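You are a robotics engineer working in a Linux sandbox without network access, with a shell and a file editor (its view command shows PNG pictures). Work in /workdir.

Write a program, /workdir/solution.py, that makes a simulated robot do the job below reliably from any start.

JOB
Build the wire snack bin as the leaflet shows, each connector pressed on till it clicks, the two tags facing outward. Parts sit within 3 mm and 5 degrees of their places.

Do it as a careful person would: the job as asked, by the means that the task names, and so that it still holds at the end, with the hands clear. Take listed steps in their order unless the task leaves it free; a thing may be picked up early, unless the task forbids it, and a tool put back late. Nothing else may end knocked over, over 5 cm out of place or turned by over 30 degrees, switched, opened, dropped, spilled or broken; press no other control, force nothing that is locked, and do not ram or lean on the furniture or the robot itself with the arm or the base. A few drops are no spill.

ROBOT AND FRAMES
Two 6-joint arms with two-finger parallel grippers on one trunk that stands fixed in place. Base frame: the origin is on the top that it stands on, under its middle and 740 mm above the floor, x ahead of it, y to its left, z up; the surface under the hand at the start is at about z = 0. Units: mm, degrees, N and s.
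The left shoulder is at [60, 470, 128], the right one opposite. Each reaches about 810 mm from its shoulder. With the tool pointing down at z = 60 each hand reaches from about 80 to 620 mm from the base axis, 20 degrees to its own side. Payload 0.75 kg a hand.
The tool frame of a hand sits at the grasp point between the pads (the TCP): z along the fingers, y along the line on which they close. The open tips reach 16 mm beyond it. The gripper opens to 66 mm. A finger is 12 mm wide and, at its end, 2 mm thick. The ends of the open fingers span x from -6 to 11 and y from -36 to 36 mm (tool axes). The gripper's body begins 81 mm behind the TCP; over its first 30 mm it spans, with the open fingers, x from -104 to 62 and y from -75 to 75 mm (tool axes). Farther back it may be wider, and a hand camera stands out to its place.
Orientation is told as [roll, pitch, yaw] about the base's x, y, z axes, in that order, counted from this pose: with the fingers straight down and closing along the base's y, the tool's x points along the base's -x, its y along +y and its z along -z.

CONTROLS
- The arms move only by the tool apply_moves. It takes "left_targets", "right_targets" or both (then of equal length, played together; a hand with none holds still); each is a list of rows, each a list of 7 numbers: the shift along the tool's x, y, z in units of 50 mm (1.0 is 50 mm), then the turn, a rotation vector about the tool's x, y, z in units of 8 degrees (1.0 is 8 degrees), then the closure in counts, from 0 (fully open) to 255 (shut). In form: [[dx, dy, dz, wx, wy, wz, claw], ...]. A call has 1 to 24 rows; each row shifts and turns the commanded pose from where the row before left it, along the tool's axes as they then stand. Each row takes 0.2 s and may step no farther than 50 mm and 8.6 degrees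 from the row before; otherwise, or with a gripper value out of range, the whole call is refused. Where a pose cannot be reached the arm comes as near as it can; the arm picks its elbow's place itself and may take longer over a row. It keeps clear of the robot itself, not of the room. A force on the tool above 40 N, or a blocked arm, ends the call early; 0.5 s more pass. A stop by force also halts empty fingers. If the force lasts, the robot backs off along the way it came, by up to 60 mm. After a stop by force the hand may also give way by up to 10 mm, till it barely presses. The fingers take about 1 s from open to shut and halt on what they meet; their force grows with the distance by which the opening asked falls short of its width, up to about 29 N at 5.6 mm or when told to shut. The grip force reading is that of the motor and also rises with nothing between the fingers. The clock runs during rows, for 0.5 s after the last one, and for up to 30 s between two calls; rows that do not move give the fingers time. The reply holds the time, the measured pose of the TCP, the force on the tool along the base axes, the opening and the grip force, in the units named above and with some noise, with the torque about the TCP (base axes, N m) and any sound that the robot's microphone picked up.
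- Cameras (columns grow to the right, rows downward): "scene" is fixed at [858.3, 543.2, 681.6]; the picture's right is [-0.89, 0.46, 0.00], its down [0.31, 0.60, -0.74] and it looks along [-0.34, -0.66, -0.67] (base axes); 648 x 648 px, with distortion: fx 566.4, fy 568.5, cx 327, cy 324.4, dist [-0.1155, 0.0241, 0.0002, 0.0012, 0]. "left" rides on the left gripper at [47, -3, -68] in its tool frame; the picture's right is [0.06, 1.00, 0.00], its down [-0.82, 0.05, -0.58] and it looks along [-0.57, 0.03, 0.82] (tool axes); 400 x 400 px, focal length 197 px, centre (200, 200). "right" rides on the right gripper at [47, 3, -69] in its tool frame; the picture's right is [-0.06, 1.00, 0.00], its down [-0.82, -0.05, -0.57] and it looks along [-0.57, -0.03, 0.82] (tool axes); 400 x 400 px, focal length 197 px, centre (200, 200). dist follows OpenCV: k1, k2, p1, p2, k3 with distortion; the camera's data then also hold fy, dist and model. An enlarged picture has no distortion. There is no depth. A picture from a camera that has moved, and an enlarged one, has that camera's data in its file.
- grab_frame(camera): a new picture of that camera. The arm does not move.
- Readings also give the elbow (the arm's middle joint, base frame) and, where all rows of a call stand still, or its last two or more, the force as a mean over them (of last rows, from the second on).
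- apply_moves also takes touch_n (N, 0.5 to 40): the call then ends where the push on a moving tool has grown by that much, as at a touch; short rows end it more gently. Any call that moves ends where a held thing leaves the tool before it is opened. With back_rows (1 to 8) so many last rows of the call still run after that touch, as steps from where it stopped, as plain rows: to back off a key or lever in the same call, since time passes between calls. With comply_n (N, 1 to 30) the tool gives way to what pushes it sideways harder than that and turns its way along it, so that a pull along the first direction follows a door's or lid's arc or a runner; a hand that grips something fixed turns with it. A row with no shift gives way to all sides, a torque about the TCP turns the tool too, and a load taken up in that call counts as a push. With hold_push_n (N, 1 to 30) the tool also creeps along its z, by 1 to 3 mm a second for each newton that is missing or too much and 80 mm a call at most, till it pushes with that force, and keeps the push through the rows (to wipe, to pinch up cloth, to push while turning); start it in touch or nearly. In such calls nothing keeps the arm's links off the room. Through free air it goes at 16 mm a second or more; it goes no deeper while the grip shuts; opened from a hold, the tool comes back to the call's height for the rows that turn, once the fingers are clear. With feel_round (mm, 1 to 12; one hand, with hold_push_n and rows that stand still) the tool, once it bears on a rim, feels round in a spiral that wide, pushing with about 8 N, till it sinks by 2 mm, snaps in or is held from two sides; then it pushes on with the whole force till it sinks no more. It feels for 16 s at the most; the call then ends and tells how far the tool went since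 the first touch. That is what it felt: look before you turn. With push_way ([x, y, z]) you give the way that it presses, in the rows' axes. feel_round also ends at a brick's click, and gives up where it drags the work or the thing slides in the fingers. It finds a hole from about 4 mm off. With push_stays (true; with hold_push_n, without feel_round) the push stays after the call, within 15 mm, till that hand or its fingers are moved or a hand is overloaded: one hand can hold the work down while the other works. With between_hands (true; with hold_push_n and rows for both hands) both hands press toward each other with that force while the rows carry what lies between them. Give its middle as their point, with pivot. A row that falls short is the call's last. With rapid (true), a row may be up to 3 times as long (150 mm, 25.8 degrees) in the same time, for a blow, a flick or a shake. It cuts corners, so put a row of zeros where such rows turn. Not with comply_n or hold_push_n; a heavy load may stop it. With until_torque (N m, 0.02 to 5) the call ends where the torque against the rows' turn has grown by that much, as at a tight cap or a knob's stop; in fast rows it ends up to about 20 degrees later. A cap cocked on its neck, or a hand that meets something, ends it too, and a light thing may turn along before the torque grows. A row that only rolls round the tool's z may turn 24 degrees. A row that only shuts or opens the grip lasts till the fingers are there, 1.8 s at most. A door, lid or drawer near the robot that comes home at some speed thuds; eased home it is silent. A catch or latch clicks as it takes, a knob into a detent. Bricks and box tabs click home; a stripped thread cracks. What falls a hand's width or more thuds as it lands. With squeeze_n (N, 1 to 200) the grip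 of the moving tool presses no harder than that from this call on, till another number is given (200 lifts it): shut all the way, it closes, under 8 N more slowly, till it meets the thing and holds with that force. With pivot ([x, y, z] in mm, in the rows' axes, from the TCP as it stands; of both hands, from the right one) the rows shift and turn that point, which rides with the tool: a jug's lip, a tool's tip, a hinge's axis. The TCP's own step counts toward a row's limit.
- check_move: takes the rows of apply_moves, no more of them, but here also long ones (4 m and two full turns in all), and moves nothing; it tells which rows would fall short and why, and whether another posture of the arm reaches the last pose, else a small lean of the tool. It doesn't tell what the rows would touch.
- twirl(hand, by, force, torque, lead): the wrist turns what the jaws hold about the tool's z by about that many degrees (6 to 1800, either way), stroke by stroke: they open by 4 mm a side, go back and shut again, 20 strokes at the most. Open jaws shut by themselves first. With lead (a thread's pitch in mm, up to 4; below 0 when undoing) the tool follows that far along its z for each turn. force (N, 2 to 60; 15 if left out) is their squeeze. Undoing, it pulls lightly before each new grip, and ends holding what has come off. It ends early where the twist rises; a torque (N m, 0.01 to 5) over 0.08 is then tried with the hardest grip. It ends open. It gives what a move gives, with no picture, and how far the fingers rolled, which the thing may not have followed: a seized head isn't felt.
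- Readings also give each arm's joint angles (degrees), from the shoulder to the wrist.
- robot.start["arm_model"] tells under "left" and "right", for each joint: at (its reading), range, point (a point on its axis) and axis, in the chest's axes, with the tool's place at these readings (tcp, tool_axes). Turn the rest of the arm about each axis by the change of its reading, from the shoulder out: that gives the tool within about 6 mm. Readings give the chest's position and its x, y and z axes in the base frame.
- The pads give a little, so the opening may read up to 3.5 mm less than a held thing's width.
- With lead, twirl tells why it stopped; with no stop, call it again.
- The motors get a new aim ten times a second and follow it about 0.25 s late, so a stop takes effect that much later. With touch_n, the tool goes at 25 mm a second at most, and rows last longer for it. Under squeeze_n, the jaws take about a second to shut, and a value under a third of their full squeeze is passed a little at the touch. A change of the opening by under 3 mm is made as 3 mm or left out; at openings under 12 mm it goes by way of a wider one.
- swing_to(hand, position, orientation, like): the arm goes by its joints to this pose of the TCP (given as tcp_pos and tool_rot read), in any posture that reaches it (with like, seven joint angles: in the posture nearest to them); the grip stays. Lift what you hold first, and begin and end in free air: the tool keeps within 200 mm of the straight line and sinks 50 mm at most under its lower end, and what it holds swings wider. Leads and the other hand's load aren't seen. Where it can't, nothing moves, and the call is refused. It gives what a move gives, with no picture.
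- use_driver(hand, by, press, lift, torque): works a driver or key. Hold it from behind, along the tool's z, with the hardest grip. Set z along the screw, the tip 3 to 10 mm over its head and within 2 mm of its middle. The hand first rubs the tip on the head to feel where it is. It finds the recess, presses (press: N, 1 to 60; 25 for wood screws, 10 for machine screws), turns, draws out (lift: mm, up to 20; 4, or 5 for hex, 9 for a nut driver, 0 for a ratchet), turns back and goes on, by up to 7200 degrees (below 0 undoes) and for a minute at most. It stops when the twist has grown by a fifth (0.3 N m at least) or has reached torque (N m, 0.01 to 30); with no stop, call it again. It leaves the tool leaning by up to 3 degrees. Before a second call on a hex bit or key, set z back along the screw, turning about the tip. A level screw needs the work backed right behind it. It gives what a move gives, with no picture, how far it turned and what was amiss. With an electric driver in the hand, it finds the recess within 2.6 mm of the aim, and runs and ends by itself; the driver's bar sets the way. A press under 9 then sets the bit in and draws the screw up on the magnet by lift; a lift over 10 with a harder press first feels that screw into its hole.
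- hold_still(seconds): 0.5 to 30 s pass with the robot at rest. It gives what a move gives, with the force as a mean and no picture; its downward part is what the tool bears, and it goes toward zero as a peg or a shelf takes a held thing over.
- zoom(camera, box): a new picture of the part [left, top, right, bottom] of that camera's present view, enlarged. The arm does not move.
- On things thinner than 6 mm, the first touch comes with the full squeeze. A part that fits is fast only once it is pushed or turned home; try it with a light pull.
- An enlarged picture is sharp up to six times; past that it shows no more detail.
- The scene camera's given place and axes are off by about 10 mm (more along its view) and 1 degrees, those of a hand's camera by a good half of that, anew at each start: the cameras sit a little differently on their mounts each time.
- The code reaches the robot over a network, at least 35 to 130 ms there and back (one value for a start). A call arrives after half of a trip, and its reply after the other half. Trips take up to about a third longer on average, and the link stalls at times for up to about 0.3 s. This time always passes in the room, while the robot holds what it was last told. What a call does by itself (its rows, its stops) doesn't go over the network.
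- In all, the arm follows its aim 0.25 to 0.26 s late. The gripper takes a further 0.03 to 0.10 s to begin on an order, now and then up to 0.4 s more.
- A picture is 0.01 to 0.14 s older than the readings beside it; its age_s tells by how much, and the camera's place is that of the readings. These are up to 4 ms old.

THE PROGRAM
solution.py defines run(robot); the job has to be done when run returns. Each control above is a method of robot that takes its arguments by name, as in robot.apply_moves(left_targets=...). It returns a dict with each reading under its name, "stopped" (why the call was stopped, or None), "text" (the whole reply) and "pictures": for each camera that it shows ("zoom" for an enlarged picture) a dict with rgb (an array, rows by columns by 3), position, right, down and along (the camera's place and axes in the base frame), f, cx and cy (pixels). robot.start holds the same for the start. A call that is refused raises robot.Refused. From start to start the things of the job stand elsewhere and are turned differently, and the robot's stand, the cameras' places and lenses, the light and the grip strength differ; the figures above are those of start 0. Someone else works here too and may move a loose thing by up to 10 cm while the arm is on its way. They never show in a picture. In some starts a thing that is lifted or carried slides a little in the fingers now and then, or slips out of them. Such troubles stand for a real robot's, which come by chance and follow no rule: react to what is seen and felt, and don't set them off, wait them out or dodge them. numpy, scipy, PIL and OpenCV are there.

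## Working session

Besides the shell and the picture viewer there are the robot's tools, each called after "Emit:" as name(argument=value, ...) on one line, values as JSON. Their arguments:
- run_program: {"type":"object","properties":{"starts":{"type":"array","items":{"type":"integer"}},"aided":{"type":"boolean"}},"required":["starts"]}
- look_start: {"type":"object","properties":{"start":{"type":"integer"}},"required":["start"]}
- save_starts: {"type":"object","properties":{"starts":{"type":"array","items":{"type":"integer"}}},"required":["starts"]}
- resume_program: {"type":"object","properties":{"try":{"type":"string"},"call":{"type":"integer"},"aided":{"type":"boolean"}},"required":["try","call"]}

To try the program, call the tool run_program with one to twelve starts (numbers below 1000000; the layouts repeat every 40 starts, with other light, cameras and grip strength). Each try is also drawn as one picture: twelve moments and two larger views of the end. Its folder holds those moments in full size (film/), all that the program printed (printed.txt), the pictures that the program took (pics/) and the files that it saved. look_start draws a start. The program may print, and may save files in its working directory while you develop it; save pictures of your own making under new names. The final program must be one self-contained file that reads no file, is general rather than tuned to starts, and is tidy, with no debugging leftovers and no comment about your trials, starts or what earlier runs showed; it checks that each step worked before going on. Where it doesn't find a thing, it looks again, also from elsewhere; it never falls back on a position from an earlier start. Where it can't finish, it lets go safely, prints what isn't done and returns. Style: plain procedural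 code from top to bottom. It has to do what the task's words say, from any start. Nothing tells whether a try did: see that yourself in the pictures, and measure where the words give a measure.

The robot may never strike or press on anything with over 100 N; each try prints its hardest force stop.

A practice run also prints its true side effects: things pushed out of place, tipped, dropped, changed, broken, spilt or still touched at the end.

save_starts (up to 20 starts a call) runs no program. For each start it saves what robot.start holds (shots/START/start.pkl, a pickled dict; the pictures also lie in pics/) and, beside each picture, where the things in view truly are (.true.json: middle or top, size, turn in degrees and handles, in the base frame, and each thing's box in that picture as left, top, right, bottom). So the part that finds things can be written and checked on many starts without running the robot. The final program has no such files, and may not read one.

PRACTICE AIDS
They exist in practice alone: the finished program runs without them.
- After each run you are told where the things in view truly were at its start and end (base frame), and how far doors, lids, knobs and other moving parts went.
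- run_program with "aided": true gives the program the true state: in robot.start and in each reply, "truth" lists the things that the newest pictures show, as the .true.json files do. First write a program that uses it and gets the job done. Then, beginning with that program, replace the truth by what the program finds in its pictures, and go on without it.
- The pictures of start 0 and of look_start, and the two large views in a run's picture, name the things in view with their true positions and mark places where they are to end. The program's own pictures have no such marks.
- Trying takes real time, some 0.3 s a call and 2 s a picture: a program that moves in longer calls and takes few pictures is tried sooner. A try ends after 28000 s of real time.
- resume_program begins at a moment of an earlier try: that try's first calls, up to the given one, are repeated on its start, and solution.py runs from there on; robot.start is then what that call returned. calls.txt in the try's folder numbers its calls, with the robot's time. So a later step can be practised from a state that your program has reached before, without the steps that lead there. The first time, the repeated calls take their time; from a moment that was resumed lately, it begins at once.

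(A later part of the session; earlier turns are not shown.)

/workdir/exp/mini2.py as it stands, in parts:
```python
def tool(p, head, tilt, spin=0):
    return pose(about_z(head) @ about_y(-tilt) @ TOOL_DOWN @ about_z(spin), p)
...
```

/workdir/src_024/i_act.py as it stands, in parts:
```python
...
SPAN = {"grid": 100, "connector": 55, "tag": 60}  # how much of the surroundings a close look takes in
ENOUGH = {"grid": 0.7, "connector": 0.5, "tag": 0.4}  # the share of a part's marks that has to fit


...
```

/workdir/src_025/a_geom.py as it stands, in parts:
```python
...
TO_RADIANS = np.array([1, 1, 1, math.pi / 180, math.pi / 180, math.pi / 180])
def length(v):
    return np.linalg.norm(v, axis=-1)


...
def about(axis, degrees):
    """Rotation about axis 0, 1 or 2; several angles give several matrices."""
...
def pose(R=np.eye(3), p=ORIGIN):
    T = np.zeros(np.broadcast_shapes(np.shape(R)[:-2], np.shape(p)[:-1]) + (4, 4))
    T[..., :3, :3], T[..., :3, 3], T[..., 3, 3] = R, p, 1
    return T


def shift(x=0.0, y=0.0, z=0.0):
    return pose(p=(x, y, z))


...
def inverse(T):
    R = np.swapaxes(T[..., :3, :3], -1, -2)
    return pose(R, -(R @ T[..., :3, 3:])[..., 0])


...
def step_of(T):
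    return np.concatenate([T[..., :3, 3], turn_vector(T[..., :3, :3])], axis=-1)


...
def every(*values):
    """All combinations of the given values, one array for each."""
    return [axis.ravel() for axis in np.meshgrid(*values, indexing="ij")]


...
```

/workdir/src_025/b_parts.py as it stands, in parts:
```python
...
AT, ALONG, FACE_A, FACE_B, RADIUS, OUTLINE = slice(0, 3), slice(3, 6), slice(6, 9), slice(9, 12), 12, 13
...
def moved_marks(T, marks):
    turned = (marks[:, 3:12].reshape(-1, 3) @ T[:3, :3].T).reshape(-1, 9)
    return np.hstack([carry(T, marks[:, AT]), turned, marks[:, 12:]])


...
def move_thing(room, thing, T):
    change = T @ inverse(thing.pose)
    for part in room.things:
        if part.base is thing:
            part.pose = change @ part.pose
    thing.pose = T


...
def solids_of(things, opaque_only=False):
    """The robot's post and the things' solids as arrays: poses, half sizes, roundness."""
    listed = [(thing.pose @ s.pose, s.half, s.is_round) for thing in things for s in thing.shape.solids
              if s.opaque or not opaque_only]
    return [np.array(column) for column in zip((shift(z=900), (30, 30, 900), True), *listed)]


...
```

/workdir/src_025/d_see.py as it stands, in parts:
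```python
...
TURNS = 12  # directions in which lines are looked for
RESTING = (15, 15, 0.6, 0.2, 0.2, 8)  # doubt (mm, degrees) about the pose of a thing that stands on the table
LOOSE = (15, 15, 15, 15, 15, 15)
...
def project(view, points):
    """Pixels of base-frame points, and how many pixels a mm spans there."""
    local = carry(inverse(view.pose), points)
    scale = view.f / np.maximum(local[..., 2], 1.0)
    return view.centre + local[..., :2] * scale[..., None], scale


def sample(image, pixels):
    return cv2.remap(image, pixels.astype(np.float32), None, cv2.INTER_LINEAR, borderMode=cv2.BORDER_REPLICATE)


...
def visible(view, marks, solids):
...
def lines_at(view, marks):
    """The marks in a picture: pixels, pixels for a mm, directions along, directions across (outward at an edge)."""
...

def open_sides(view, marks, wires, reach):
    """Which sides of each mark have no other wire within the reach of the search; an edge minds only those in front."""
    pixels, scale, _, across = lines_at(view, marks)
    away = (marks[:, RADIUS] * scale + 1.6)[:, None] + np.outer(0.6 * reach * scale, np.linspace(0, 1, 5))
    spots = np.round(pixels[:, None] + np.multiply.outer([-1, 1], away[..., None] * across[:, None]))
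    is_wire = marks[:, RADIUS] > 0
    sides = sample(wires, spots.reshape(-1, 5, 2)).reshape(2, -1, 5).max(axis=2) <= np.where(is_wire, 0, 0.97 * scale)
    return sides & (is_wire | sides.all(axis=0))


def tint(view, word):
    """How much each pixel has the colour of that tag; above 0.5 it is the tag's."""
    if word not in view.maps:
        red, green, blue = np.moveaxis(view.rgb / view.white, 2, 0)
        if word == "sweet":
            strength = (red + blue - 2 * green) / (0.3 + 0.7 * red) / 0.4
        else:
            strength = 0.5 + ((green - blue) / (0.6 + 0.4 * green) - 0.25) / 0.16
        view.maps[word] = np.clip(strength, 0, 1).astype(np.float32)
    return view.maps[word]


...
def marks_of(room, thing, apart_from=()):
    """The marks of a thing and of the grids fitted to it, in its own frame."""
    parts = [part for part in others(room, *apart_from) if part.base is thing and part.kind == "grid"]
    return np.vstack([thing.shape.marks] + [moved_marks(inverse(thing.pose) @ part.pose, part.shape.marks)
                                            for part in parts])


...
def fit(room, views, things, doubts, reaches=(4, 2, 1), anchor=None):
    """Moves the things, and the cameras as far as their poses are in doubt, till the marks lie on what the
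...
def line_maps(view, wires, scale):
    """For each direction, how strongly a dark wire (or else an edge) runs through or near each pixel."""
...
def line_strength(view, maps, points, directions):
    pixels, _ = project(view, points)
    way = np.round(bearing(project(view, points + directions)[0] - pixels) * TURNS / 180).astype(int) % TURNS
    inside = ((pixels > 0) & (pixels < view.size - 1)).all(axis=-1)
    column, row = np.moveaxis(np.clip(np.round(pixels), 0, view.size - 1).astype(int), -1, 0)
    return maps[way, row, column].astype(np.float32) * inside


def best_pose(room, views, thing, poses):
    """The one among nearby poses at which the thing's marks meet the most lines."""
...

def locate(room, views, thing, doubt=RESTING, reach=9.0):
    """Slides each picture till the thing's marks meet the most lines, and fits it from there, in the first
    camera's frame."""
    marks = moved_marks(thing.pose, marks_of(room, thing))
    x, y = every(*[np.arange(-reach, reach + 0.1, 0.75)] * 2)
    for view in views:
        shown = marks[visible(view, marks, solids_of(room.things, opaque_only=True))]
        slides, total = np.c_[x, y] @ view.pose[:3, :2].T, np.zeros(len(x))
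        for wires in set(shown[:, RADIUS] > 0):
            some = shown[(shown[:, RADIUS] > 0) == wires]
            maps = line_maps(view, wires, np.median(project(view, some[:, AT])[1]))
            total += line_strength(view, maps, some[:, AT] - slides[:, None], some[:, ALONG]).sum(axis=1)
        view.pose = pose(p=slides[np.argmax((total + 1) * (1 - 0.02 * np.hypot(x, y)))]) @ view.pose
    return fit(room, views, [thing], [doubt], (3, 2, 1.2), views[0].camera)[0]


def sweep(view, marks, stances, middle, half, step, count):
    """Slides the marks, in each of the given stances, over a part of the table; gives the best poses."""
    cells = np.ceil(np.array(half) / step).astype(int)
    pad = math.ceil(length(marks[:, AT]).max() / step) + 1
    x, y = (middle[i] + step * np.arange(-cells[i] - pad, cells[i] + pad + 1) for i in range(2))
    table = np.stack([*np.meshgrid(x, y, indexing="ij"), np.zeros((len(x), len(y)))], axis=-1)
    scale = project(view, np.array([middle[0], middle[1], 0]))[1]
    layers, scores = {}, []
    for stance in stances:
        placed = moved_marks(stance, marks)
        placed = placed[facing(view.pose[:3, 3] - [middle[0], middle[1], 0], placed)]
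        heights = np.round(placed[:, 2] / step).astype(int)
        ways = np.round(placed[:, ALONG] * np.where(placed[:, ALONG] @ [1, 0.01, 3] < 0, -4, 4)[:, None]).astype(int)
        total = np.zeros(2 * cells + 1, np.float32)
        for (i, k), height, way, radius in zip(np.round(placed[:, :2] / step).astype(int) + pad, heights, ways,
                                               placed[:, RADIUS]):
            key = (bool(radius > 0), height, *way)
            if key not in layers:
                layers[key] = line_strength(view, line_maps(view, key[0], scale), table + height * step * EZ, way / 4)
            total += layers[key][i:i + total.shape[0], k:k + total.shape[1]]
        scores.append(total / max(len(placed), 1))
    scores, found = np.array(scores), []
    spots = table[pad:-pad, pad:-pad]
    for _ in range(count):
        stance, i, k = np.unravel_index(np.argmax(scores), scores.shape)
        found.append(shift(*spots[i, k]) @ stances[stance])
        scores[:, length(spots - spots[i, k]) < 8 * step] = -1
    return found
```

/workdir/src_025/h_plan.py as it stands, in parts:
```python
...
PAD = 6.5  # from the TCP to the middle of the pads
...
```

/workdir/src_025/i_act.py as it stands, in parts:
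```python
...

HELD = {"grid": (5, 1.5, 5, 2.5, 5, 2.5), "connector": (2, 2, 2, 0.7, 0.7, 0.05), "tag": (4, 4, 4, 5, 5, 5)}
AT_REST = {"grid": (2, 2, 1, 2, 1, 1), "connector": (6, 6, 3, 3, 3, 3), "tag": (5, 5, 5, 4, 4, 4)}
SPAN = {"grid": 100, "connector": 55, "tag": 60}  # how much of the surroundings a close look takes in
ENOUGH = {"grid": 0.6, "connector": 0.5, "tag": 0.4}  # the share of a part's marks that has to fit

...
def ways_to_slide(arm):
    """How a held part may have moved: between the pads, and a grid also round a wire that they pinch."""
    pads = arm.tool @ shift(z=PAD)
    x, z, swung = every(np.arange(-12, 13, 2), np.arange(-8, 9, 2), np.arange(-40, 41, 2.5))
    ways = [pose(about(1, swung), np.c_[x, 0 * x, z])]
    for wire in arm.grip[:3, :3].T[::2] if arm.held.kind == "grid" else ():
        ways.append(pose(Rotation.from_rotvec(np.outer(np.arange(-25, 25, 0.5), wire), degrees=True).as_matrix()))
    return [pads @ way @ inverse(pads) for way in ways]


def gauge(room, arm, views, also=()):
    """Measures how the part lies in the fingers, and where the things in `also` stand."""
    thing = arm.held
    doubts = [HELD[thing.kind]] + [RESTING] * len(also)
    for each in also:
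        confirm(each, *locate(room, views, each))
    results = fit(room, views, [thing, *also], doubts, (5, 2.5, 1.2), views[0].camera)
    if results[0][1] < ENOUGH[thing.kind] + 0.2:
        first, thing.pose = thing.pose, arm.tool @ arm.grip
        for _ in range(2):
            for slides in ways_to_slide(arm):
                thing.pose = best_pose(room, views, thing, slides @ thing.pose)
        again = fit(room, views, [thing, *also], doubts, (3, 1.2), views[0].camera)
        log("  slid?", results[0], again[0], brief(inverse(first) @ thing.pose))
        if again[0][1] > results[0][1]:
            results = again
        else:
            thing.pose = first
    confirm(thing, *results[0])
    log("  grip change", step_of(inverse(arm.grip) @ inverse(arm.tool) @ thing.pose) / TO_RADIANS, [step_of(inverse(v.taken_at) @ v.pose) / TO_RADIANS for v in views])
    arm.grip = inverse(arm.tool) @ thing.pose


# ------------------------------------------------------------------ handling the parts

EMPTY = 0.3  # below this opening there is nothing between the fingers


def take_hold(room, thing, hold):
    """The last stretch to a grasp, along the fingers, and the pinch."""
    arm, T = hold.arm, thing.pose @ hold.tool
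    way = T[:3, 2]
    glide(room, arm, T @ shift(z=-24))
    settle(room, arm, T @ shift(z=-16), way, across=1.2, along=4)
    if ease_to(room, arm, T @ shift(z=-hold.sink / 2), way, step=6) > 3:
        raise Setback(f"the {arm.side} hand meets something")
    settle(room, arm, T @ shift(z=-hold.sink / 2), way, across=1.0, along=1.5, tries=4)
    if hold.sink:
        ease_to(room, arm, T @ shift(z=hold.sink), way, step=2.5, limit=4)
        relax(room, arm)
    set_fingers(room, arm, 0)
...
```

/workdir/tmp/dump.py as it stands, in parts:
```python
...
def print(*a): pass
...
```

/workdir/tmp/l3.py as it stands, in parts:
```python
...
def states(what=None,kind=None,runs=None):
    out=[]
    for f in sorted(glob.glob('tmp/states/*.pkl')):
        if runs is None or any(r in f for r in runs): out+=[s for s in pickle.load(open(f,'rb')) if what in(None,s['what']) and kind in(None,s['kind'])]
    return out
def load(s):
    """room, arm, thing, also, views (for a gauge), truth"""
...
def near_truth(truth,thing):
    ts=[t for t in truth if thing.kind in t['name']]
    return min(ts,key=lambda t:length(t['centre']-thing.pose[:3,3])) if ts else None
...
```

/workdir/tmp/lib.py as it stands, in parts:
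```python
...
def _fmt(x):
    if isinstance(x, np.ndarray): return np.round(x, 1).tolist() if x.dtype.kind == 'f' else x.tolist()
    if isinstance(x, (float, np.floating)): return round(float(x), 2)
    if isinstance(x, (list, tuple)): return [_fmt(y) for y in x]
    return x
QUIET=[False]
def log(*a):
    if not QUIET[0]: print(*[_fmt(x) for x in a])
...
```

```bash
cd /workdir; python3 - <<'P'
s=open('src/d_see.py').read()
a=s.index('def open_sides'); b=s.index('def tint')
s=s[:a]+'''def open_sides(view, marks, wires, reach):
    """On which sides a mark could show: no other wire is in front of it or within the reach of the search, and
    beside a wire it is light enough. An edge minds only the wires in front."""
    pixels, scale, _, across = lines_at(view, marks)
    away = (marks[:, RADIUS] * scale + 1.6)[:, None] + np.outer(0.6 * reach * scale, np.linspace(0, 1, 5))
    spots = np.round(pixels[:, None] + np.multiply.outer([-1, 1], away[..., None] * across[:, None])).reshape(-1, 5, 2)
    covered, light = (sample(image, spots).reshape(2, -1, 5).max(axis=2) for image in (wires, view.gray))
    in_front = sample(wires, np.round(pixels[None]))[0] * (view.f / scale - 14) < view.f
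    return np.where(marks[:, RADIUS] > 0, (covered == 0) & (light > DARK) & in_front, (covered <= 0.97 * scale).all(axis=0))


'''+s[b:]
s=s.replace("RESTING = (","DARK = math.log(55 + 12)  # a wire does not show against anything darker\nRESTING = (")
a=s.index('def locate'); b=s.index('def sweep')
s=s[:a]+'''def align(room, views, thing, reach=9.0):
    """Slides each picture till the thing's marks meet the most lines."""
    marks = moved_marks(thing.pose, marks_of(room, thing))
    x, y = every(*[np.arange(-reach, reach + 0.1, 0.75)] * 2)
    for view in views:
        shown = marks[visible(view, marks, solids_of(room.things, opaque_only=True))]
        slides, total = np.c_[x, y] @ view.pose[:3, :2].T, np.zeros(len(x))
        for wires in set(shown[:, RADIUS] > 0):
            some = shown[(shown[:, RADIUS] > 0) == wires]
            maps = line_maps(view, wires, np.median(project(view, some[:, AT])[1]))
            total += line_strength(view, maps, some[:, AT] - slides[:, None], some[:, ALONG]).sum(axis=1)
        view.pose = pose(p=slides[np.argmax((total + 1) * (1 - 0.012 * np.hypot(x, y)))]) @ view.pose


def locate(room, views, thing, doubt=RESTING):
    """Finds a thing that is a few millimetres from where it is thought to be, in the first camera's frame."""
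    align(room, views, thing)
    return fit(room, views, [thing], [doubt], (3, 2, 1.2), views[0].camera)[0]


'''+s[b:]
open('src/d_see.py','w').write(s)

s=open('src/i_act.py').read()
s=s.replace('"connector": (2, 2, 2, 0.7, 0.7, 0.05)','"connector": (2, 2, 2, 0.7, 0.7, 1.2)')
s=s.replace('''ENOUGH = {"grid": 0.6, "connector": 0.5, "tag": 0.4}  # the share of a part's marks that has to fit''','''ENOUGH = {"grid": 0.7, "connector": 0.5, "tag": 0.4}  # the share of a part's marks that has to fit
CELLS = [shift(x, 0, z) for x in (-22.4, 0, 22.4) for z in (-22.4, 0, 22.4) if x or z]''')
s=s.replace("every(np.arange(-12, 13, 2), np.arange(-8, 9, 2), np.arange(-40, 41, 2.5))","every(np.arange(-12, 13, 2), np.arange(-12, 13, 2), np.arange(-40, 41, 2.5))")
a=s.index('def gauge'); b=s.index('# ------------------------------------------------------------------ handling the parts')
s=s[:a]+'''def gauge(room, arm, views, also=()):
    """Measures how the part lies in the fingers, and where the things in `also` stand. If it is not as it was,
    the ways in which it may have slid are tried, and for a grid whether it is a whole cell off."""
    thing, good = arm.held, ENOUGH[arm.held.kind] + 0.2
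    for each in also:
        confirm(each, *locate(room, views, each))
    posed = [thing, *also, *views]
    first, trials = [each.pose for each in posed], []

    def adopt(poses):
        for each, T in zip(posed, poses):
            move_thing(room, each, T)

    def attempt(poses, aligned):
        adopt(poses)
        if aligned:
            align(room, views, thing, 4.5 if also else 9)
        shown, share = fit(room, views, [thing, *also], [HELD[thing.kind]] + [RESTING] * len(also),
                           (3, 2, 1.2) if aligned else (5, 2.5, 1.2), views[0].camera)[0]
        trials.append((share, shown, [each.pose for each in posed]))
        trials.sort(key=lambda trial: -trial[0])

    attempt(first, False)
    if trials[0][0] < good:
        attempt(first, True)
    if trials[0][0] < good:
        adopt(first)
        for slides in 2 * ways_to_slide(arm):
            thing.pose = best_pose(room, views, thing, slides @ thing.pose)
        attempt([thing.pose] + first[1:], True)
        attempt(trials[0][2], True)
    if trials[0][0] < good and thing.kind == "grid":
        near = trials[0][2][0]
        for cell in CELLS:
            attempt([near @ cell] + first[1:], True)
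    share, shown, poses = trials[0]
    adopt(poses)
    log("  trials", len(trials), [t[0] for t in trials[:4]], "grip change", step_of(inverse(arm.grip) @ inverse(arm.tool) @ thing.pose) / TO_RADIANS, [step_of(inverse(v.taken_at) @ v.pose)[:3] for v in views])
    confirm(thing, shown, share)
    arm.grip = inverse(arm.tool) @ thing.pose


'''+s[b:]
open('src/i_act.py','w').write(s)
P
cat > tmp/t2.py <<'P'
# t2.py KIND SLIDE(0/1) RUNS...: every recorded gauge against the truth
exec(open('tmp/l3.py').read()); QUIET[0]=True
kind,slide=sys.argv[1],int(sys.argv[2]); rng=np.random.default_rng(slide); res=[]; rows=[]; _c=confirm
def confirm(t,shown,share): res.append((shown,share))
t0=time.time()
for s in states('gauge',kind,sys.argv[3:] or None):
    room,arm,g,also,views,truth=load(s); res.clear()
    t=near_truth(truth,g); before=length(g.pose[:3,3]-t['centre'])
    if slide:
        if before>8: continue
        arm.grip=shift(z=PAD)@pose(about(1,rng.uniform(-14,14)),rng.uniform(-7,7,3)*[1,0,1])@shift(z=-PAD)@arm.grip; g.pose=arm.tool@arm.grip
    gauge(room,arm,views,also); off=g.pose[:3,3]-t['centre']; tf=near_truth(truth,room.floor)
    if also and tf: off=off-(room.floor.pose[:3,3]+[0,0,10]-tf['centre'])
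    bad=length(off)>(3 if also else 9); rows.append((res[-1][1],bad,length(off),res[0][1] if also else 1))
    if bad or res[-1][1]<ENOUGH[kind]+.1: print(s['run'],s['last'],'floor' if also else 'air','before %.0f'%before,off,_fmt(res),'BAD'*bad)
r=np.array(rows); ok=r[:,1]==0
print(len(r),'bad',int(r[:,1].sum()),'share pct',np.percentile(r[ok,0],[0,5,25,50]).round(2).tolist(),'floor',np.percentile(r[:,3],[0,5,25]).round(2).tolist(),'%.0fs'%(time.time()-t0))
P
export OMP_NUM_THREADS=1; (python3 tmp/t2.py grid 0 start4 start15 > tmp/o1.txt 2>&1 & python3 tmp/t2.py grid 0 start7 start11 start18 start19 > tmp/o2.txt 2>&1; wait); tail -25 tmp/o1.txt tmp/o2.txt 2>/dev/null || (tail -n 25 tmp/o1.txt; tail -n 25 tmp/o2.txt)
```

```text
Traceback (most recent call last):
  File "/workdir/tmp/t2.py", line 15, in <module>
    if bad or res[-1][1]<ENOUGH[kind]+.1: print(s['run'],s['last'],'floor' if also else 'air','before %.0f'%before,off,_fmt(res),'BAD'*bad)
                                                                                                                                 ~~~~~^~~~
TypeError: can't multiply sequence by non-int of type 'numpy.bool'
Traceback (most recent call last):
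  File "/workdir/tmp/t2.py", line 15, in <module>
    if bad or res[-1][1]<ENOUGH[kind]+.1: print(s['run'],s['last'],'floor' if also else 'air','before %.0f'%before,off,_fmt(res),'BAD'*bad)
                                                                                                                                 ~~~~~^~~~
TypeError: can't multiply sequence by non-int of type 'numpy.bool'
```

```bash
cd /workdir && ls && wc -l src/*.py && cat build.sh && cat tmp/t2.py && cat tmp/l3.py
```

```text
build.sh
exp
pics
runs
shots
solution.py
src
src_019
src_024
src_025
start0
tmp
  212 src/a_geom.py
  166 src/b_parts.py
  177 src/c_arm.py
  351 src/d_see.py
   98 src/e_path.py
  155 src/f_find.py
  122 src/g_survey.py
  255 src/h_plan.py
  317 src/i_act.py
  173 src/j_main.py
 2026 total
#!/bin/bash
# usage: build.sh EXP [RUN CALL]   (with RUN and CALL: embeds that checkpoint for resume_program)
cat src/*.py exp/devlog.py > solution.py
if [ -n "$2" ]; then python3 - "$2" "$3" >> solution.py <<'P'
import sys,base64,zlib,pickle
d=pickle.load(open(f'runs/{sys.argv[1]}/room_{int(sys.argv[2]):04d}.pkl','rb')); d.pop('grasps',None)
print('SAVED = %r'%base64.b64encode(zlib.compress(pickle.dumps(d))).decode())
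P
else echo "SAVED = None" >> solution.py; fi
cat exp/$1.py >> solution.py
python3 -c "import ast;ast.parse(open('solution.py').read())"
# t2.py KIND SLIDE(0/1) RUNS...: every recorded gauge against the truth
exec(open('tmp/l3.py').read()); QUIET[0]=True
kind,slide=sys.argv[1],int(sys.argv[2]); rng=np.random.default_rng(slide); res=[]; rows=[]; _c=confirm
def confirm(t,shown,share): res.append((shown,share))
t0=time.time()
for s in states('gauge',kind,sys.argv[3:] or None):
    room,arm,g,also,views,truth=load(s); res.clear()
    t=near_truth(truth,g); before=length(g.pose[:3,3]-t['centre'])
    if slide:
        if before>8: continue
        arm.grip=shift(z=PAD)@pose(about(1,rng.uniform(-14,14)),rng.uniform(-7,7,3)*[1,0,1])@shift(z=-PAD)@arm.grip; g.pose=arm.tool@arm.grip
    gauge(room,arm,views,also); off=g.pose[:3,3]-t['centre']; tf=near_truth(truth,room.floor)
    if also and tf: off=off-(room.floor.pose[:3,3]+[0,0,10]-tf['centre'])
    bad=length(off)>(3 if also else 9); rows.append((res[-1][1],bad,length(off),res[0][1] if also else 1))
    if bad or res[-1][1]<ENOUGH[kind]+.1: print(s['run'],s['last'],'floor' if also else 'air','before %.0f'%before,off,_fmt(res),'BAD'*bad)
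r=np.array(rows); ok=r[:,1]==0
print(len(r),'bad',int(r[:,1].sum()),'share pct',np.percentile(r[ok,0],[0,5,25,50]).round(2).tolist(),'floor',np.percentile(r[:,3],[0,5,25]).round(2).tolist(),'%.0fs'%(time.time()-t0))
exec(open('tmp/lib.py').read())
_R={}
def states(what=None,kind=None,runs=None):
    out=[]
    for f in sorted(glob.glob('tmp/states/*.pkl')):
        if runs is None or any(r in f for r in runs): out+=[s for s in pickle.load(open(f,'rb')) if what in(None,s['what']) and kind in(None,s['kind'])]
    return out
def load(s):
    """room, arm, thing, also, views (for a gauge), truth"""
    d,arm,thing,also=pickle.loads(s['blob']); room=SimpleNamespace(**d)
    if s['run'] not in _R: _R.clear(); _R[s['run']]=Replay('runs/'+s['run'],0)
    room.robot=R=_R[s['run']]; room.lenses=R.start['pictures']; room.grasps={}
    for t in room.things: t.shape=SHAPES[t.kind]
    R.at=s['last']-s['n']; views=[new_view(room,R.L[R.at+1][1]['camera'],R.zoom()['pictures']['zoom']) for _ in range(s['n'])]
    ks=range(s['last']-s['n']+1,s['last']+1) if s['n'] else range(s['last']+1,s['last']+3)
    truth=sum((R.L[k][2].get('truth',[]) for k in ks if R.L[k][0]=='zoom'),[])
    return room,arm,thing,also,views,truth
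def near_truth(truth,thing):
    ts=[t for t in truth if thing.kind in t['name']]
    return min(ts,key=lambda t:length(t['centre']-thing.pose[:3,3])) if ts else None
def yaw_err(thing,t,period=90): return (bearing(thing.pose[:3,0])-t['yaw']+period/2)%period-period/2
```

```bash
cd /workdir && cat src/a_geom.py src/b_parts.py src/c_arm.py
```

```text
"""Builds the wire snack bin: seven grids into the floor, six connectors on top, two tags on the front.

Lengths are in mm, angles in degrees, poses are 4 x 4 matrices in the base frame.
"""
import itertools
import math
from types import SimpleNamespace

import cv2
import numpy as np
from scipy.optimize import least_squares
from scipy.sparse import coo_matrix
from scipy.sparse.csgraph import dijkstra
from scipy.spatial.distance import cdist
from scipy.spatial.transform import Rotation

# ------------------------------------------------------------------ poses

EX, EY, EZ = np.eye(3)
ORIGIN = np.zeros(3)
TOOL_DOWN = np.diag([-1.0, 1.0, -1.0])
TO_RADIANS = np.array([1, 1, 1, math.pi / 180, math.pi / 180, math.pi / 180])


def length(v):
    return np.linalg.norm(v, axis=-1)


def unit(v):
    v = np.asarray(v, float)
    return v / np.maximum(length(v), 1e-9)[..., None]


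def about(axis, degrees):
    """Rotation about axis 0, 1 or 2; several angles give several matrices."""
    angle = np.radians(degrees)
    R = np.zeros(np.shape(angle) + (3, 3))
    i, j = (axis + 1) % 3, (axis + 2) % 3
    R[..., axis, axis] = 1
    R[..., i, i] = R[..., j, j] = np.cos(angle)
    R[..., j, i] = np.sin(angle)
    R[..., i, j] = -R[..., j, i]
    return R


def turn(vector):
    """Rotation matrix of a rotation vector in radians."""
    return cv2.Rodrigues(np.array(vector, float))[0]


def turn_vector(R):
    return Rotation.from_matrix(R).as_rotvec()


def pose(R=np.eye(3), p=ORIGIN):
    T = np.zeros(np.broadcast_shapes(np.shape(R)[:-2], np.shape(p)[:-1]) + (4, 4))
    T[..., :3, :3], T[..., :3, 3], T[..., 3, 3] = R, p, 1
    return T


def shift(x=0.0, y=0.0, z=0.0):
    return pose(p=(x, y, z))


def spin(axis, degrees):
    return pose(about(axis, degrees))


def inverse(T):
    R = np.swapaxes(T[..., :3, :3], -1, -2)
    return pose(R, -(R @ T[..., :3, 3:])[..., 0])


def carry(T, points):
    """Points moved by a pose, or by each of several poses."""
    moved = np.asarray(points, float) @ np.swapaxes(T[..., :3, :3], -1, -2)
    return moved + (T[..., None, :3, 3] if np.ndim(points) > 1 else T[..., :3, 3])


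def nudge(step):
    """Pose of a step: shift in mm, then rotation vector in radians."""
    return pose(turn(step[3:]), step[:3])


def step_of(T):
    return np.concatenate([T[..., :3, 3], turn_vector(T[..., :3, :3])], axis=-1)


def apart(A, B):
    """Distance and angle between two poses."""
    step = step_of(inverse(A) @ B)
    return length(step[..., :3]), np.degrees(length(step[..., 3:]))


def blend(A, B, share):
    step = turn_vector(A[:3, :3].T @ B[:3, :3])
    return pose(A[:3, :3] @ turn(step * share), A[:3, 3] + share * (B[:3, 3] - A[:3, 3]))


def bearing(v):
    return np.degrees(np.arctan2(v[..., 1], v[..., 0]))


def tool_pose(p, heading, tilt):
    """Fingers at p, pointing down and by `tilt` toward `heading`."""
    return pose(about(2, heading) @ about(1, -np.asarray(tilt)) @ TOOL_DOWN, p)


def every(*values):
    """All combinations of the given values, one array for each."""
    return [axis.ravel() for axis in np.meshgrid(*values, indexing="ij")]


# ------------------------------------------------------------------ the arms' build

SIDES = ("left", "right")
SIGN = {"left": -1.0, "right": 1.0}
SHOULDER = {"left": np.array([60.0, 470.0, 128.2]), "right": np.array([60.0, -470.0, 128.2])}
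UPPER_ARM = np.array([60.0, 0.0, 300.0])
FOREARM, HAND = 300.0, 199.7
JOINT_LOW = np.array([-120.0, -70.0, 30.0, -130.0, 14.0, -168.0])
JOINT_HIGH = np.array([120.0, 65.0, 150.0, 130.0, 120.0, 168.0])


def chain(side, q):
    """Tool pose, and a point and the axis of each joint, at the joint angles q."""
    s = SIGN[side]
    waist = about(2, s * q[..., 0])
    elbow = SHOULDER[side] + waist @ about(1, q[..., 1]) @ UPPER_ARM
    forearm = waist @ about(1, q[..., 1] + q[..., 2])
    wrist = elbow + FOREARM * forearm[..., 2]
    rolled = forearm @ about(2, s * q[..., 3])
    R = rolled @ about(1, q[..., 4]) @ about(2, s * q[..., 5])
    shoulder = np.broadcast_to(SHOULDER[side], elbow.shape)
    points = np.stack([shoulder, shoulder, elbow, wrist, wrist, wrist], axis=-2)
    axes = np.stack([s * waist[..., 2], waist[..., 1], waist[..., 1], s * forearm[..., 2], rolled[..., 1],
                     s * R[..., 2]], axis=-2)
    return pose(R, wrist + HAND * R[..., 2]), points, axes


def forward(side, q):
    return chain(side, q)[0]


def jacobian(side, q):
    """Motion of the TCP (base axes; mm, radians) for a radian of each joint."""
    T, points, axes = chain(side, q)
    return np.vstack([np.cross(axes, T[:3, 3] - points).T, axes.T])


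def joints_for(side, T, like=None):
    """Joint angles for a tool pose, elbow up; NaN where it is too far."""
    s = SIGN[side]
    w = T[..., :3, 3] - HAND * T[..., :3, 2] - SHOULDER[side]
    upper = length(UPPER_ARM)
    cosine = (length(w) ** 2 - upper ** 2 - FOREARM ** 2) / (2 * upper * FOREARM)
    bend, kink = np.arccos(np.where(np.abs(cosine) > 1, np.nan, cosine)), math.atan2(UPPER_ARM[0], UPPER_ARM[2])
    lean = np.arctan2(length(w[..., :2]), w[..., 2]) - np.arctan2(FOREARM * np.sin(bend), upper + FOREARM * cosine)
    waist, shoulder, elbow = bearing(w), np.degrees(lean - kink), np.degrees(bend + kink)
    M = np.swapaxes(about(2, waist) @ about(1, shoulder + elbow), -1, -2) @ T[..., :3, :3]
    pitch = np.degrees(np.arccos(np.clip(M[..., 2, 2], -1, 1)))
    q = np.stack([s * waist, shoulder, elbow, s * bearing(M[..., 2]), pitch,
                  s * bearing(M[..., 2, :] * [-1, 1, 1])], axis=-1)
    if like is not None:
        q[..., 3::2] += 360 * np.round((like[3::2] - q[..., 3::2]) / 360)
    return q


def posture_cost(q):
    """Infinite beyond the joints' working range; high near its ends and with the arm stretched out."""
    room_left = np.minimum(q - JOINT_LOW, JOINT_HIGH - q)
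    cost = (np.maximum(1 - room_left / [20, 20, 30, 40, 25, 25], 0) ** 2) @ [1, 1, 4, 1, 2, 1]
    return np.where((room_left > 0).all(axis=-1), cost + np.abs(q[..., 5]) / 400, np.inf)


def finger_balls():
    """One finger as balls (x, y, z, radius), y counted from its pad."""
    balls = []
    for z in (14.5, 11, 7, 2, -4, -11, -19, -28, -39, -52, -67):
        back = 16 - z
        inner, outer = 0.096 * back, np.interp(back, (0, 46, 71), (2, 21, 26))
        radius = max((outer - inner) / 2, 1.4)
        low, high = -min(6 + 0.38 * back, 34) + radius, min(6 + 0.31 * back, 29) - radius
        count = math.ceil((high - low) / max(4.5, 1.3 * radius)) + 1
        balls += [(x, inner + radius, z, radius) for x in np.linspace(low, high, count)]
    return np.array(balls)


FINGER = finger_balls()
PALM = np.array([(x, y, -94, 15.5) for x in (-23, -3, 17) for y in np.linspace(-63, 63, 7)]
                + [(-10, 0, -125, 35), (-10, 0, -160, 35), (-95, 0, -122, 33), (-55, 0, -110, 20),
                   (50, 0, -88, 16), (36, 0, -100, 14)])


def hand_balls(opening):
    finger = FINGER + [0, opening / 2, 0, 0]
    return np.vstack([finger, finger * [1, -1, 1, 1], PALM])


def moved_balls(T, balls):
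    centres = carry(T, balls[..., :3])
    return np.concatenate([centres, np.broadcast_to(balls[..., 3:], centres.shape[:-1] + (1,))], axis=-1)


def arm_balls(side, q, hand):
    """The whole arm as balls: first those of `hand` (tool frame), then forearm and upper arm."""
    T, points, _ = chain(side, q)
    shoulder, elbow, wrist = points[..., 1:2, :], points[..., 2:3, :], points[..., 3:4, :]
    shares = np.linspace(0, 1, 7, endpoint=False)[:, None]
    links = np.concatenate([wrist + shares * (elbow - wrist), elbow + shares * (shoulder - elbow)], axis=-2)
    radii = np.broadcast_to(np.linspace(40, 54, 14)[:, None], links.shape[:-1] + (1,))
    return np.concatenate([moved_balls(T, hand), np.concatenate([links, radii], axis=-1)], axis=-2)

# ------------------------------------------------------------------ the things on the table
# A shape has solids (to keep clear of), wires (dark lines: two ends and a radius), marks (points on
# wires and edges that pictures are matched to) and balls (its bulk while it is carried).

AT, ALONG, FACE_A, FACE_B, RADIUS, OUTLINE = slice(0, 3), slice(3, 6), slice(6, 9), slice(9, 12), 12, 13
BOARD_TOP = 9.0
FEET = [(x, y) for x in (-125.0, 0.0, 125.0) for y in (-62.5, 62.5)]


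def solid(centre, half, is_round=False, opaque=True, R=np.eye(3)):
    return SimpleNamespace(pose=pose(R, centre), half=np.array(half, float), is_round=is_round, opaque=opaque)


def moved_wires(T, wires):
    return np.hstack([carry(T, wires[:, :3]), carry(T, wires[:, 3:6]), wires[:, 6:]])


def moved_marks(T, marks):
    turned = (marks[:, 3:12].reshape(-1, 3) @ T[:3, :3].T).reshape(-1, 9)
    return np.hstack([carry(T, marks[:, AT]), turned, marks[:, 12:]])


def wire_marks(wires):
    shares = [(cell + part) / 5 for cell in range(5) for part in (0.27, 0.5, 0.73)]
    return [[*(w[:3] + share * (w[3:6] - w[:3])), *unit(w[3:6] - w[:3]), *[0] * 6, w[6], 0]
            for w in wires for share in shares]


def box_marks(box, spacing, outline=False):
    marks = []
    for axis, a, b in itertools.product(range(3), (-1, 1), (-1, 1)):
        along, first, second = np.roll(np.eye(3), -axis, axis=0)
        count = math.ceil(2 * box.half[axis] / spacing)
        for share in (np.arange(count) + 0.5) * 2 / count - 1:
            point = box.pose[:3, 3] + box.half * (share * along + a * first + b * second)
            marks.append([*point, *along, *(a * first), *(b * second), 0, outline])
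    return marks


def connector_marks():
    marks = []
    for angle in np.arange(0, 360, 7.5):
        out, around, _ = about(2, angle).T
        marks.append([*(17.7 * out + 9.7 * EZ), *around, *EZ, *out, 0, 0])
        if 20 < angle % 90 < 70:
            marks.append([*(18 * out - 10 * EZ), *around, *-EZ, *out, 0, 0])
        marks += [[*(18 * out + z * EZ), *EZ, *about(2, angle - 3.75)[:, 0], *about(2, angle + 3.75)[:, 0], 0, 1]
                  for z in (-7, -3.5, 0, 3.5, 7)]
        if angle % 90 == 0:
            marks += [[*(17.85 * out + y * around + z * EZ), *EZ, *out, *out, 0, 0]
                      for y in (-2.3, 2.3) for z in (-4, -2, 0, 2, 3.5)]
            marks += [[*(18 * out + y * around + 5 * EZ), *around, *out, *out, 0, 0] for y in (-0.8, 0.8)]
    return marks


def shape(solids, wires=np.zeros((0, 7)), marks=(), balls=(), alike=(np.eye(4),)):
    """`alike` lists the turns that leave the shape as it is."""
    return SimpleNamespace(solids=solids, wires=wires, marks=np.array(wire_marks(wires) + list(marks), float),
                           balls=np.array(balls, float), alike=np.array(alike))


def make_shapes():
    lines = np.linspace(-56, 56, 6)
    grid = np.array([[*ends, 2 if abs(at) > 50 else 1] for at in lines
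                     for ends in ((at, 0, -56, at, 0, 56), (-56, 0, at, 56, 0, at))], float)
    fine = np.linspace(-56, 56, 21)
    grid_balls = [(x, 0, z, 2) for i, x in enumerate(fine) for k, z in enumerate(fine)
                  if i % 20 == 0 or k % 20 == 0 or i % 4 == k % 4 == 0]
    floor = np.vstack([moved_wires(pose(about(0, 90), (x, 0, 2)), grid) for x in (-62.5, 62.5)])
    leaning = pose(about(1, -30.5), (0, 0, 1))
    panels = np.array([(0, y, low, 0, y, low + 130, 0.4) for y in np.linspace(-202, 202, 5) for low in (7, 137)]
                      + [(0, y, z, 0, y + 202, z, 0.4) for y in (-202, 0) for z in (7, 137, 267)], float)
    board = solid((0, 0, BOARD_TOP / 2), (128, 88.5, BOARD_TOP / 2))
    fins = [solid((-98, y, 27.5), (2, 26.5, 18.5)) for y in (-45, 45)]
    rack = solid((0, 0, BOARD_TOP / 2), (139.5, 75, BOARD_TOP / 2))
    tag = [solid((0, 0, 15.5), (22, 5.5, 5.5)), solid((0, -4, -5.5), (22, 1.5, 15.5)), solid((0, 4, 2), (22, 1.5, 8))]
    tag_balls = [(x, y, z, 1.5) for x in np.linspace(-20.5, 20.5, 7)
                 for y, low in ((-4, -19.5), (4, -4.5)) for z in np.linspace(low, 19.5, 6)]
    rim = [(*about(2, angle)[:2, 0] * 15, z, 3) for angle in range(0, 360, 20) for z in (-7, 0, 7)]
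    return {
        "grid": shape([solid(ORIGIN, (58, 2, 58), opaque=False)], grid, balls=grid_balls,
                      alike=[spin(1, a) @ spin(2, b) for a in (0, 90, 180, 270) for b in (0, 180)]),
        "floor": shape([solid((0, 0, 2), (121, 58, 2), opaque=False)]
                       + [solid((x, y, 10), (18, 18, 10), is_round=True) for x, y in FEET], floor,
                       balls=[(x, y, 19, 18) for x in np.linspace(-125, 125, 11) for y in (-62.5, -21, 21, 62.5)]),
        "connector": shape([solid(ORIGIN, (18, 18, 10), is_round=True)], marks=connector_marks(),
                           balls=rim + [(0, 0, 0, 10)], alike=spin(2, (0, 90, 180, 270))),
        "tag": shape(tag, marks=[mark for box in tag for mark in box_marks(box, 4, True)], balls=tag_balls),
        "rack": shape([rack] + [solid((0, y, 19), (135, 7, 10)) for y in (-56, 56)], marks=box_marks(rack, 25, True)),
        "board": shape([board] + fins, marks=box_marks(board, 16, True) + [mark for fin in fins for mark in box_marks(fin, 9)
                                                             if mark[2] > BOARD_TOP + 1]),
        "leaflet": shape([solid(carry(leaning, (-25, 0, 148)), (25, 211, 150), R=leaning[:3, :3]),
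                          solid((-135, 0, 55), (60, 211, 55))], moved_wires(leaning, panels)),
    }


SHAPES = make_shapes()
LETTERING = solid((0, -5.5, -5.5), (18, 0.2, 4))
RACK_SLOTS = [pose(about(2, 90), (37.0 * place, 0, 67)) for place in range(-3, 4)]


def new_seat(stage, kind, place, word=None):
    return SimpleNamespace(stage=stage, kind=kind, place=place, word=word)


# The seats by the leaflet's steps. Their places are in the floor's frame, the front toward -y.
WORDS = ("sweet", "salty")
SEATS = ([new_seat(2, "grid", shift(x, 62.5, 63)) for x in (-62.5, 62.5)]
         + [new_seat(3, "grid", shift(x, 0, 63) @ spin(2, 90)) for x in (0, -125, 125)]
         + [new_seat(4, "grid", shift(x, -62.5, 63)) for x in (-62.5, 62.5)]
         + [new_seat(5, "connector", shift(x, y, 116)) for x, y in FEET]
         + [new_seat(6, "tag", shift(x, -62.5, 111), word) for x, word in zip((-62.5, 62.5), WORDS)])


def new_thing(kind, T, word=None, base=None):
    """`base` is the thing that it is fitted to and moves with, `word` is what a tag says."""
    return SimpleNamespace(kind=kind, shape=SHAPES[kind], pose=T, word=word, base=base, seat=None, clicked=False)


def things_of(room, kind):
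    return [thing for thing in room.things if thing.kind == kind]


def part_on(room, seat):
    return next((thing for thing in room.things if thing.seat is seat), None)


def holder_of(room, thing):
    return next((arm for arm in room.arms.values() if arm.held is thing), None)


def move_thing(room, thing, T):
    change = T @ inverse(thing.pose)
    for part in room.things:
        if part.base is thing:
            part.pose = change @ part.pose
    thing.pose = T


def others(room, *things):
    return [thing for thing in room.things if all(thing is not left_out for left_out in things)]


def solids_of(things, opaque_only=False):
    """The robot's post and the things' solids as arrays: poses, half sizes, roundness."""
    listed = [(thing.pose @ s.pose, s.half, s.is_round) for thing in things for s in thing.shape.solids
              if s.opaque or not opaque_only]
    return [np.array(column) for column in zip((shift(z=900), (30, 30, 900), True), *listed)]


def gaps(solids, balls, plenty=60.0, table=True):
    """The gap between each ball and the nearest solid or the table."""
    flat = balls.reshape(-1, 4)
    gap = np.minimum(flat[:, 2] - flat[:, 3], plenty) if table else np.full(len(flat), float(plenty))
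    reach = cdist(solids[0][:, :3, 3], flat[:, :3]) - flat[:, 3]
    for T, half, is_round, away in zip(*solids, reach):
        near = np.flatnonzero(away < np.linalg.norm(half) + gap)
        if len(near):
            local = np.abs((flat[near, :3] - T[:3, 3]) @ T[:3, :3])
            if is_round:
                local[:, 0], local[:, 1] = length(local[:, :2]), 0
            beyond = local - half
            distance = length(np.maximum(beyond, 0)) + np.minimum(beyond.max(axis=1), 0)
            gap[near] = np.minimum(gap[near], distance - flat[near, 3])
    return gap.reshape(balls.shape[:-1])

# ------------------------------------------------------------------ moving the arms
# arm.q holds the true joint angles (reading plus calibrated offset), arm.aim the angles commanded.

STIFFNESS = np.radians([130.0, 250.0, 230.0, 70.0, 70.0, 70.0])  # N m for a degree
FULL_OPENING = 66.0


class Setback(Exception):
    """A step did not work; the text says what was amiss."""


def read_pose(reply, side):
    turned = Rotation.from_euler("xyz", reply[side + "_tool_rot"], degrees=True)
    return pose(turned.as_matrix() @ TOOL_DOWN, reply[side + "_tcp_pos"])


def camera_pose(picture):
    u, _, vt = np.linalg.svd(np.array([picture["right"], picture["down"], picture["along"]], float).T)
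    return pose(u @ vt, picture["position"])


def new_arm(start, side):
    tool = read_pose(start, side)
    mount = inverse(tool) @ camera_pose(start["pictures"][side])
    read = joints_for(side, tool, np.delete(start[side + "_joint angles"], 2))
    return SimpleNamespace(side=side, offset=np.zeros(6), q=read, tool=tool, aim=read, slack=np.zeros(6),
                           told_mount=mount, mount=mount, opening=FULL_OPENING, width=FULL_OPENING,
                           force=np.zeros(3), held=None, grip=None)


def take_in(room, reply):
    """Notes a reply's readings; what a hand holds goes with it."""
    for side, arm in room.arms.items():
        like = np.delete(reply[side + "_joint angles"], 2)
        read = joints_for(side, read_pose(reply, side), like)
        if not np.abs(read - like).max() < 3:
            read = like
        arm.q = read + arm.offset
        arm.tool = forward(side, arm.q)
        arm.width = reply[side + "_gripper_width"]
        arm.force = np.array(reply.get(side + "_mean force", reply[side + "_ft_force"]))
        if arm.held is not None:
            arm.held.pose = arm.tool @ arm.grip
    room.clicks += any(sound in reply["text"].lower() for sound in ("snap", "click"))


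def give(side, q):
    """How far each joint sags under the arm's weight, and how far friction lets it lag, in degrees."""
    sag = 0.0028 * np.linalg.norm((chain(side, q)[1][3] - SHOULDER[side])[:2])
    return np.array([0, sag, 0.45, 0, 0, 0]), np.array([0.15, 0.25 + 0.5 * sag, 0.27, 0.1, 0.15, 0.12])


def aim_for(arm, q, slack):
    sag, lag = give(arm.side, q)
    return q - arm.offset - sag + slack * lag


def strain(arm):
    """The part of the command that neither sag nor friction accounts for."""
    return arm.aim - aim_for(arm, arm.q, arm.slack)


def resync(room, arm):
    """Makes the robot's commanded pose and ours the same again, where the arm now stands."""
    arm.aim, arm.slack = aim_for(arm, arm.q, 0), np.zeros(6)
    T = forward(arm.side, arm.aim)
    angles = Rotation.from_matrix(T[:3, :3] @ TOOL_DOWN).as_euler("xyz", degrees=True)
    try:
        take_in(room, room.robot.swing_to(hand=arm.side, position=T[:3, 3].tolist(), orientation=angles.tolist(),
                                          like=np.insert(arm.aim, 2, 0).tolist()))
    except room.robot.Refused:
        arm.aim = arm.q - arm.offset


def play(room, arm, aims, rest=1):
    """Sends the command through a list of joint angles, then lets `rest` rows pass."""
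    claw = float(round(255 * (1 - arm.opening / FULL_OPENING)))
    rows, before, start = [], arm.q, arm.aim
    for aim in aims:
        line = forward(arm.side, np.linspace(arm.aim, aim, 13))
        far, wide = apart(line[:-1], line[1:])
        count = math.ceil(max(12 * far.max() / 40, 12 * wide.max() / 8, np.abs(aim - arm.aim).max() / 9, 0.5))
        line = forward(arm.side, np.linspace(arm.aim, aim, count + 1))
        steps = step_of(inverse(line[:-1]) @ line[1:]) / TO_RADIANS / [50, 50, 50, 8, 8, 8]
        rows += [step + [claw] for step in steps.tolist()]
        arm.aim = aim
    rows += [[0.0] * 6 + [claw]] * rest
    for first in range(0, len(rows), 24):
        reply = room.robot.apply_moves(**{arm.side + "_targets": rows[first:first + 24]})
        take_in(room, reply)
        if reply["stopped"]:
            resync(room, arm)
            raise Setback(f"the {arm.side} arm was stopped: {reply['stopped']}")
    taken_up = (arm.aim - start) - (arm.q - before)
    arm.slack = np.clip(arm.slack + taken_up / give(arm.side, arm.q)[1], -1, 1)


def follow(room, arm, path, keep=1.0, rest=1):
    """Leads the arm through true joint angles, making up for sag and friction.
    With keep = 1 the error that is left over from the last move is made up for as well."""
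    extra, slack, last, aims = keep * strain(arm), arm.slack, arm.q, []
    for q in path:
        way = q - last
        slack = slack + (np.sign(way) - slack) * np.minimum(np.abs(way) / 0.08, np.where(np.abs(way) > 1, 1, 0.75))
        aims.append(aim_for(arm, q, slack) + extra)
        last = q
    before = arm.q
    play(room, arm, aims, rest)
    arm.slack = np.where(np.abs(arm.q - before) > 0.5, slack, arm.slack)


def line_to(arm, T):
    """Joint angles along the straight line from the tool's pose to T."""
    far, wide = apart(arm.tool, T)
    count = math.ceil(max(far / 20, wide / 6, 0.5))
    path = [joints_for(arm.side, blend(arm.tool, T, (i + 1) / count), arm.q) for i in range(count)]
    if np.isnan(path).any():
        raise Setback(f"the {arm.side} arm cannot reach that far")
    return path


def glide(room, arm, T, rest=1):
    path = line_to(arm, T)
    follow(room, arm, path, keep=1.0 if len(path) < 3 else 0.0, rest=rest)


def miss(arm, T, point):
    """From where the tool-frame `point` is to where it would be with the tool at T."""
    return carry(T, point) - carry(arm.tool, point)


def settle(room, arm, T, way, point=(0, 0, 0), across=0.6, along=2.0, tries=7):
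    """Corrects the pose till the tool-frame `point` is within `across` mm of the line through its goal."""
    for _ in range(tries):
        off = miss(arm, T, point)
        if np.linalg.norm(np.cross(off, way)) < across and abs(off @ way) < along and apart(arm.tool, T)[1] < 0.6:
            return
        glide(room, arm, T)


def stretch(arm, since):
    """How far (base axes, mm) the command has run ahead of the tool since the strain was `since`."""
    return jacobian(arm.side, arm.q)[:3] @ np.radians(strain(arm) - since)


def ease_to(room, arm, T, way, point=(0, 0, 0), step=3.0, near=0.7, limit=9.0):
    """Goes to T along `way` in short, corrected steps, till it is there or held up; gives the mm still to go."""
    free = strain(arm)
    for _ in range(int(miss(arm, T, point) @ way / step) + 9):
        left = miss(arm, T, point) @ way
        if left < near or np.linalg.norm(stretch(arm, free)) > limit:
            break
        glide(room, arm, shift(*(-way * max(left - step, 0))) @ T)
    return miss(arm, T, point) @ way


def relax(room, arm):
    """Takes the push off whatever the tool bears on."""
    play(room, arm, [aim_for(arm, arm.q, 0)])
    arm.slack = np.zeros(6)


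def push(room, arm, T, force):
    """One step toward pushing with `force` (base axes, N), the tool turned as in T."""
    J = jacobian(arm.side, arm.q)
    lacking = force + arm.force
    lacking *= min(1.0, 5.0 / max(np.linalg.norm(lacking), 1e-6))
    twist = np.concatenate([np.zeros(3), turn_vector(T[:3, :3] @ arm.tool[:3, :3].T)])
    change = J[:3].T @ lacking / 1000 / STIFFNESS + 0.7 * np.degrees(np.linalg.solve(J, twist))
    play(room, arm, [arm.aim + change], rest=2)


def set_fingers(room, arm, opening):
    rows = 2 + math.ceil(abs(opening - arm.width) / 13)
    arm.opening = opening
    play(room, arm, [], rest=rows)
```

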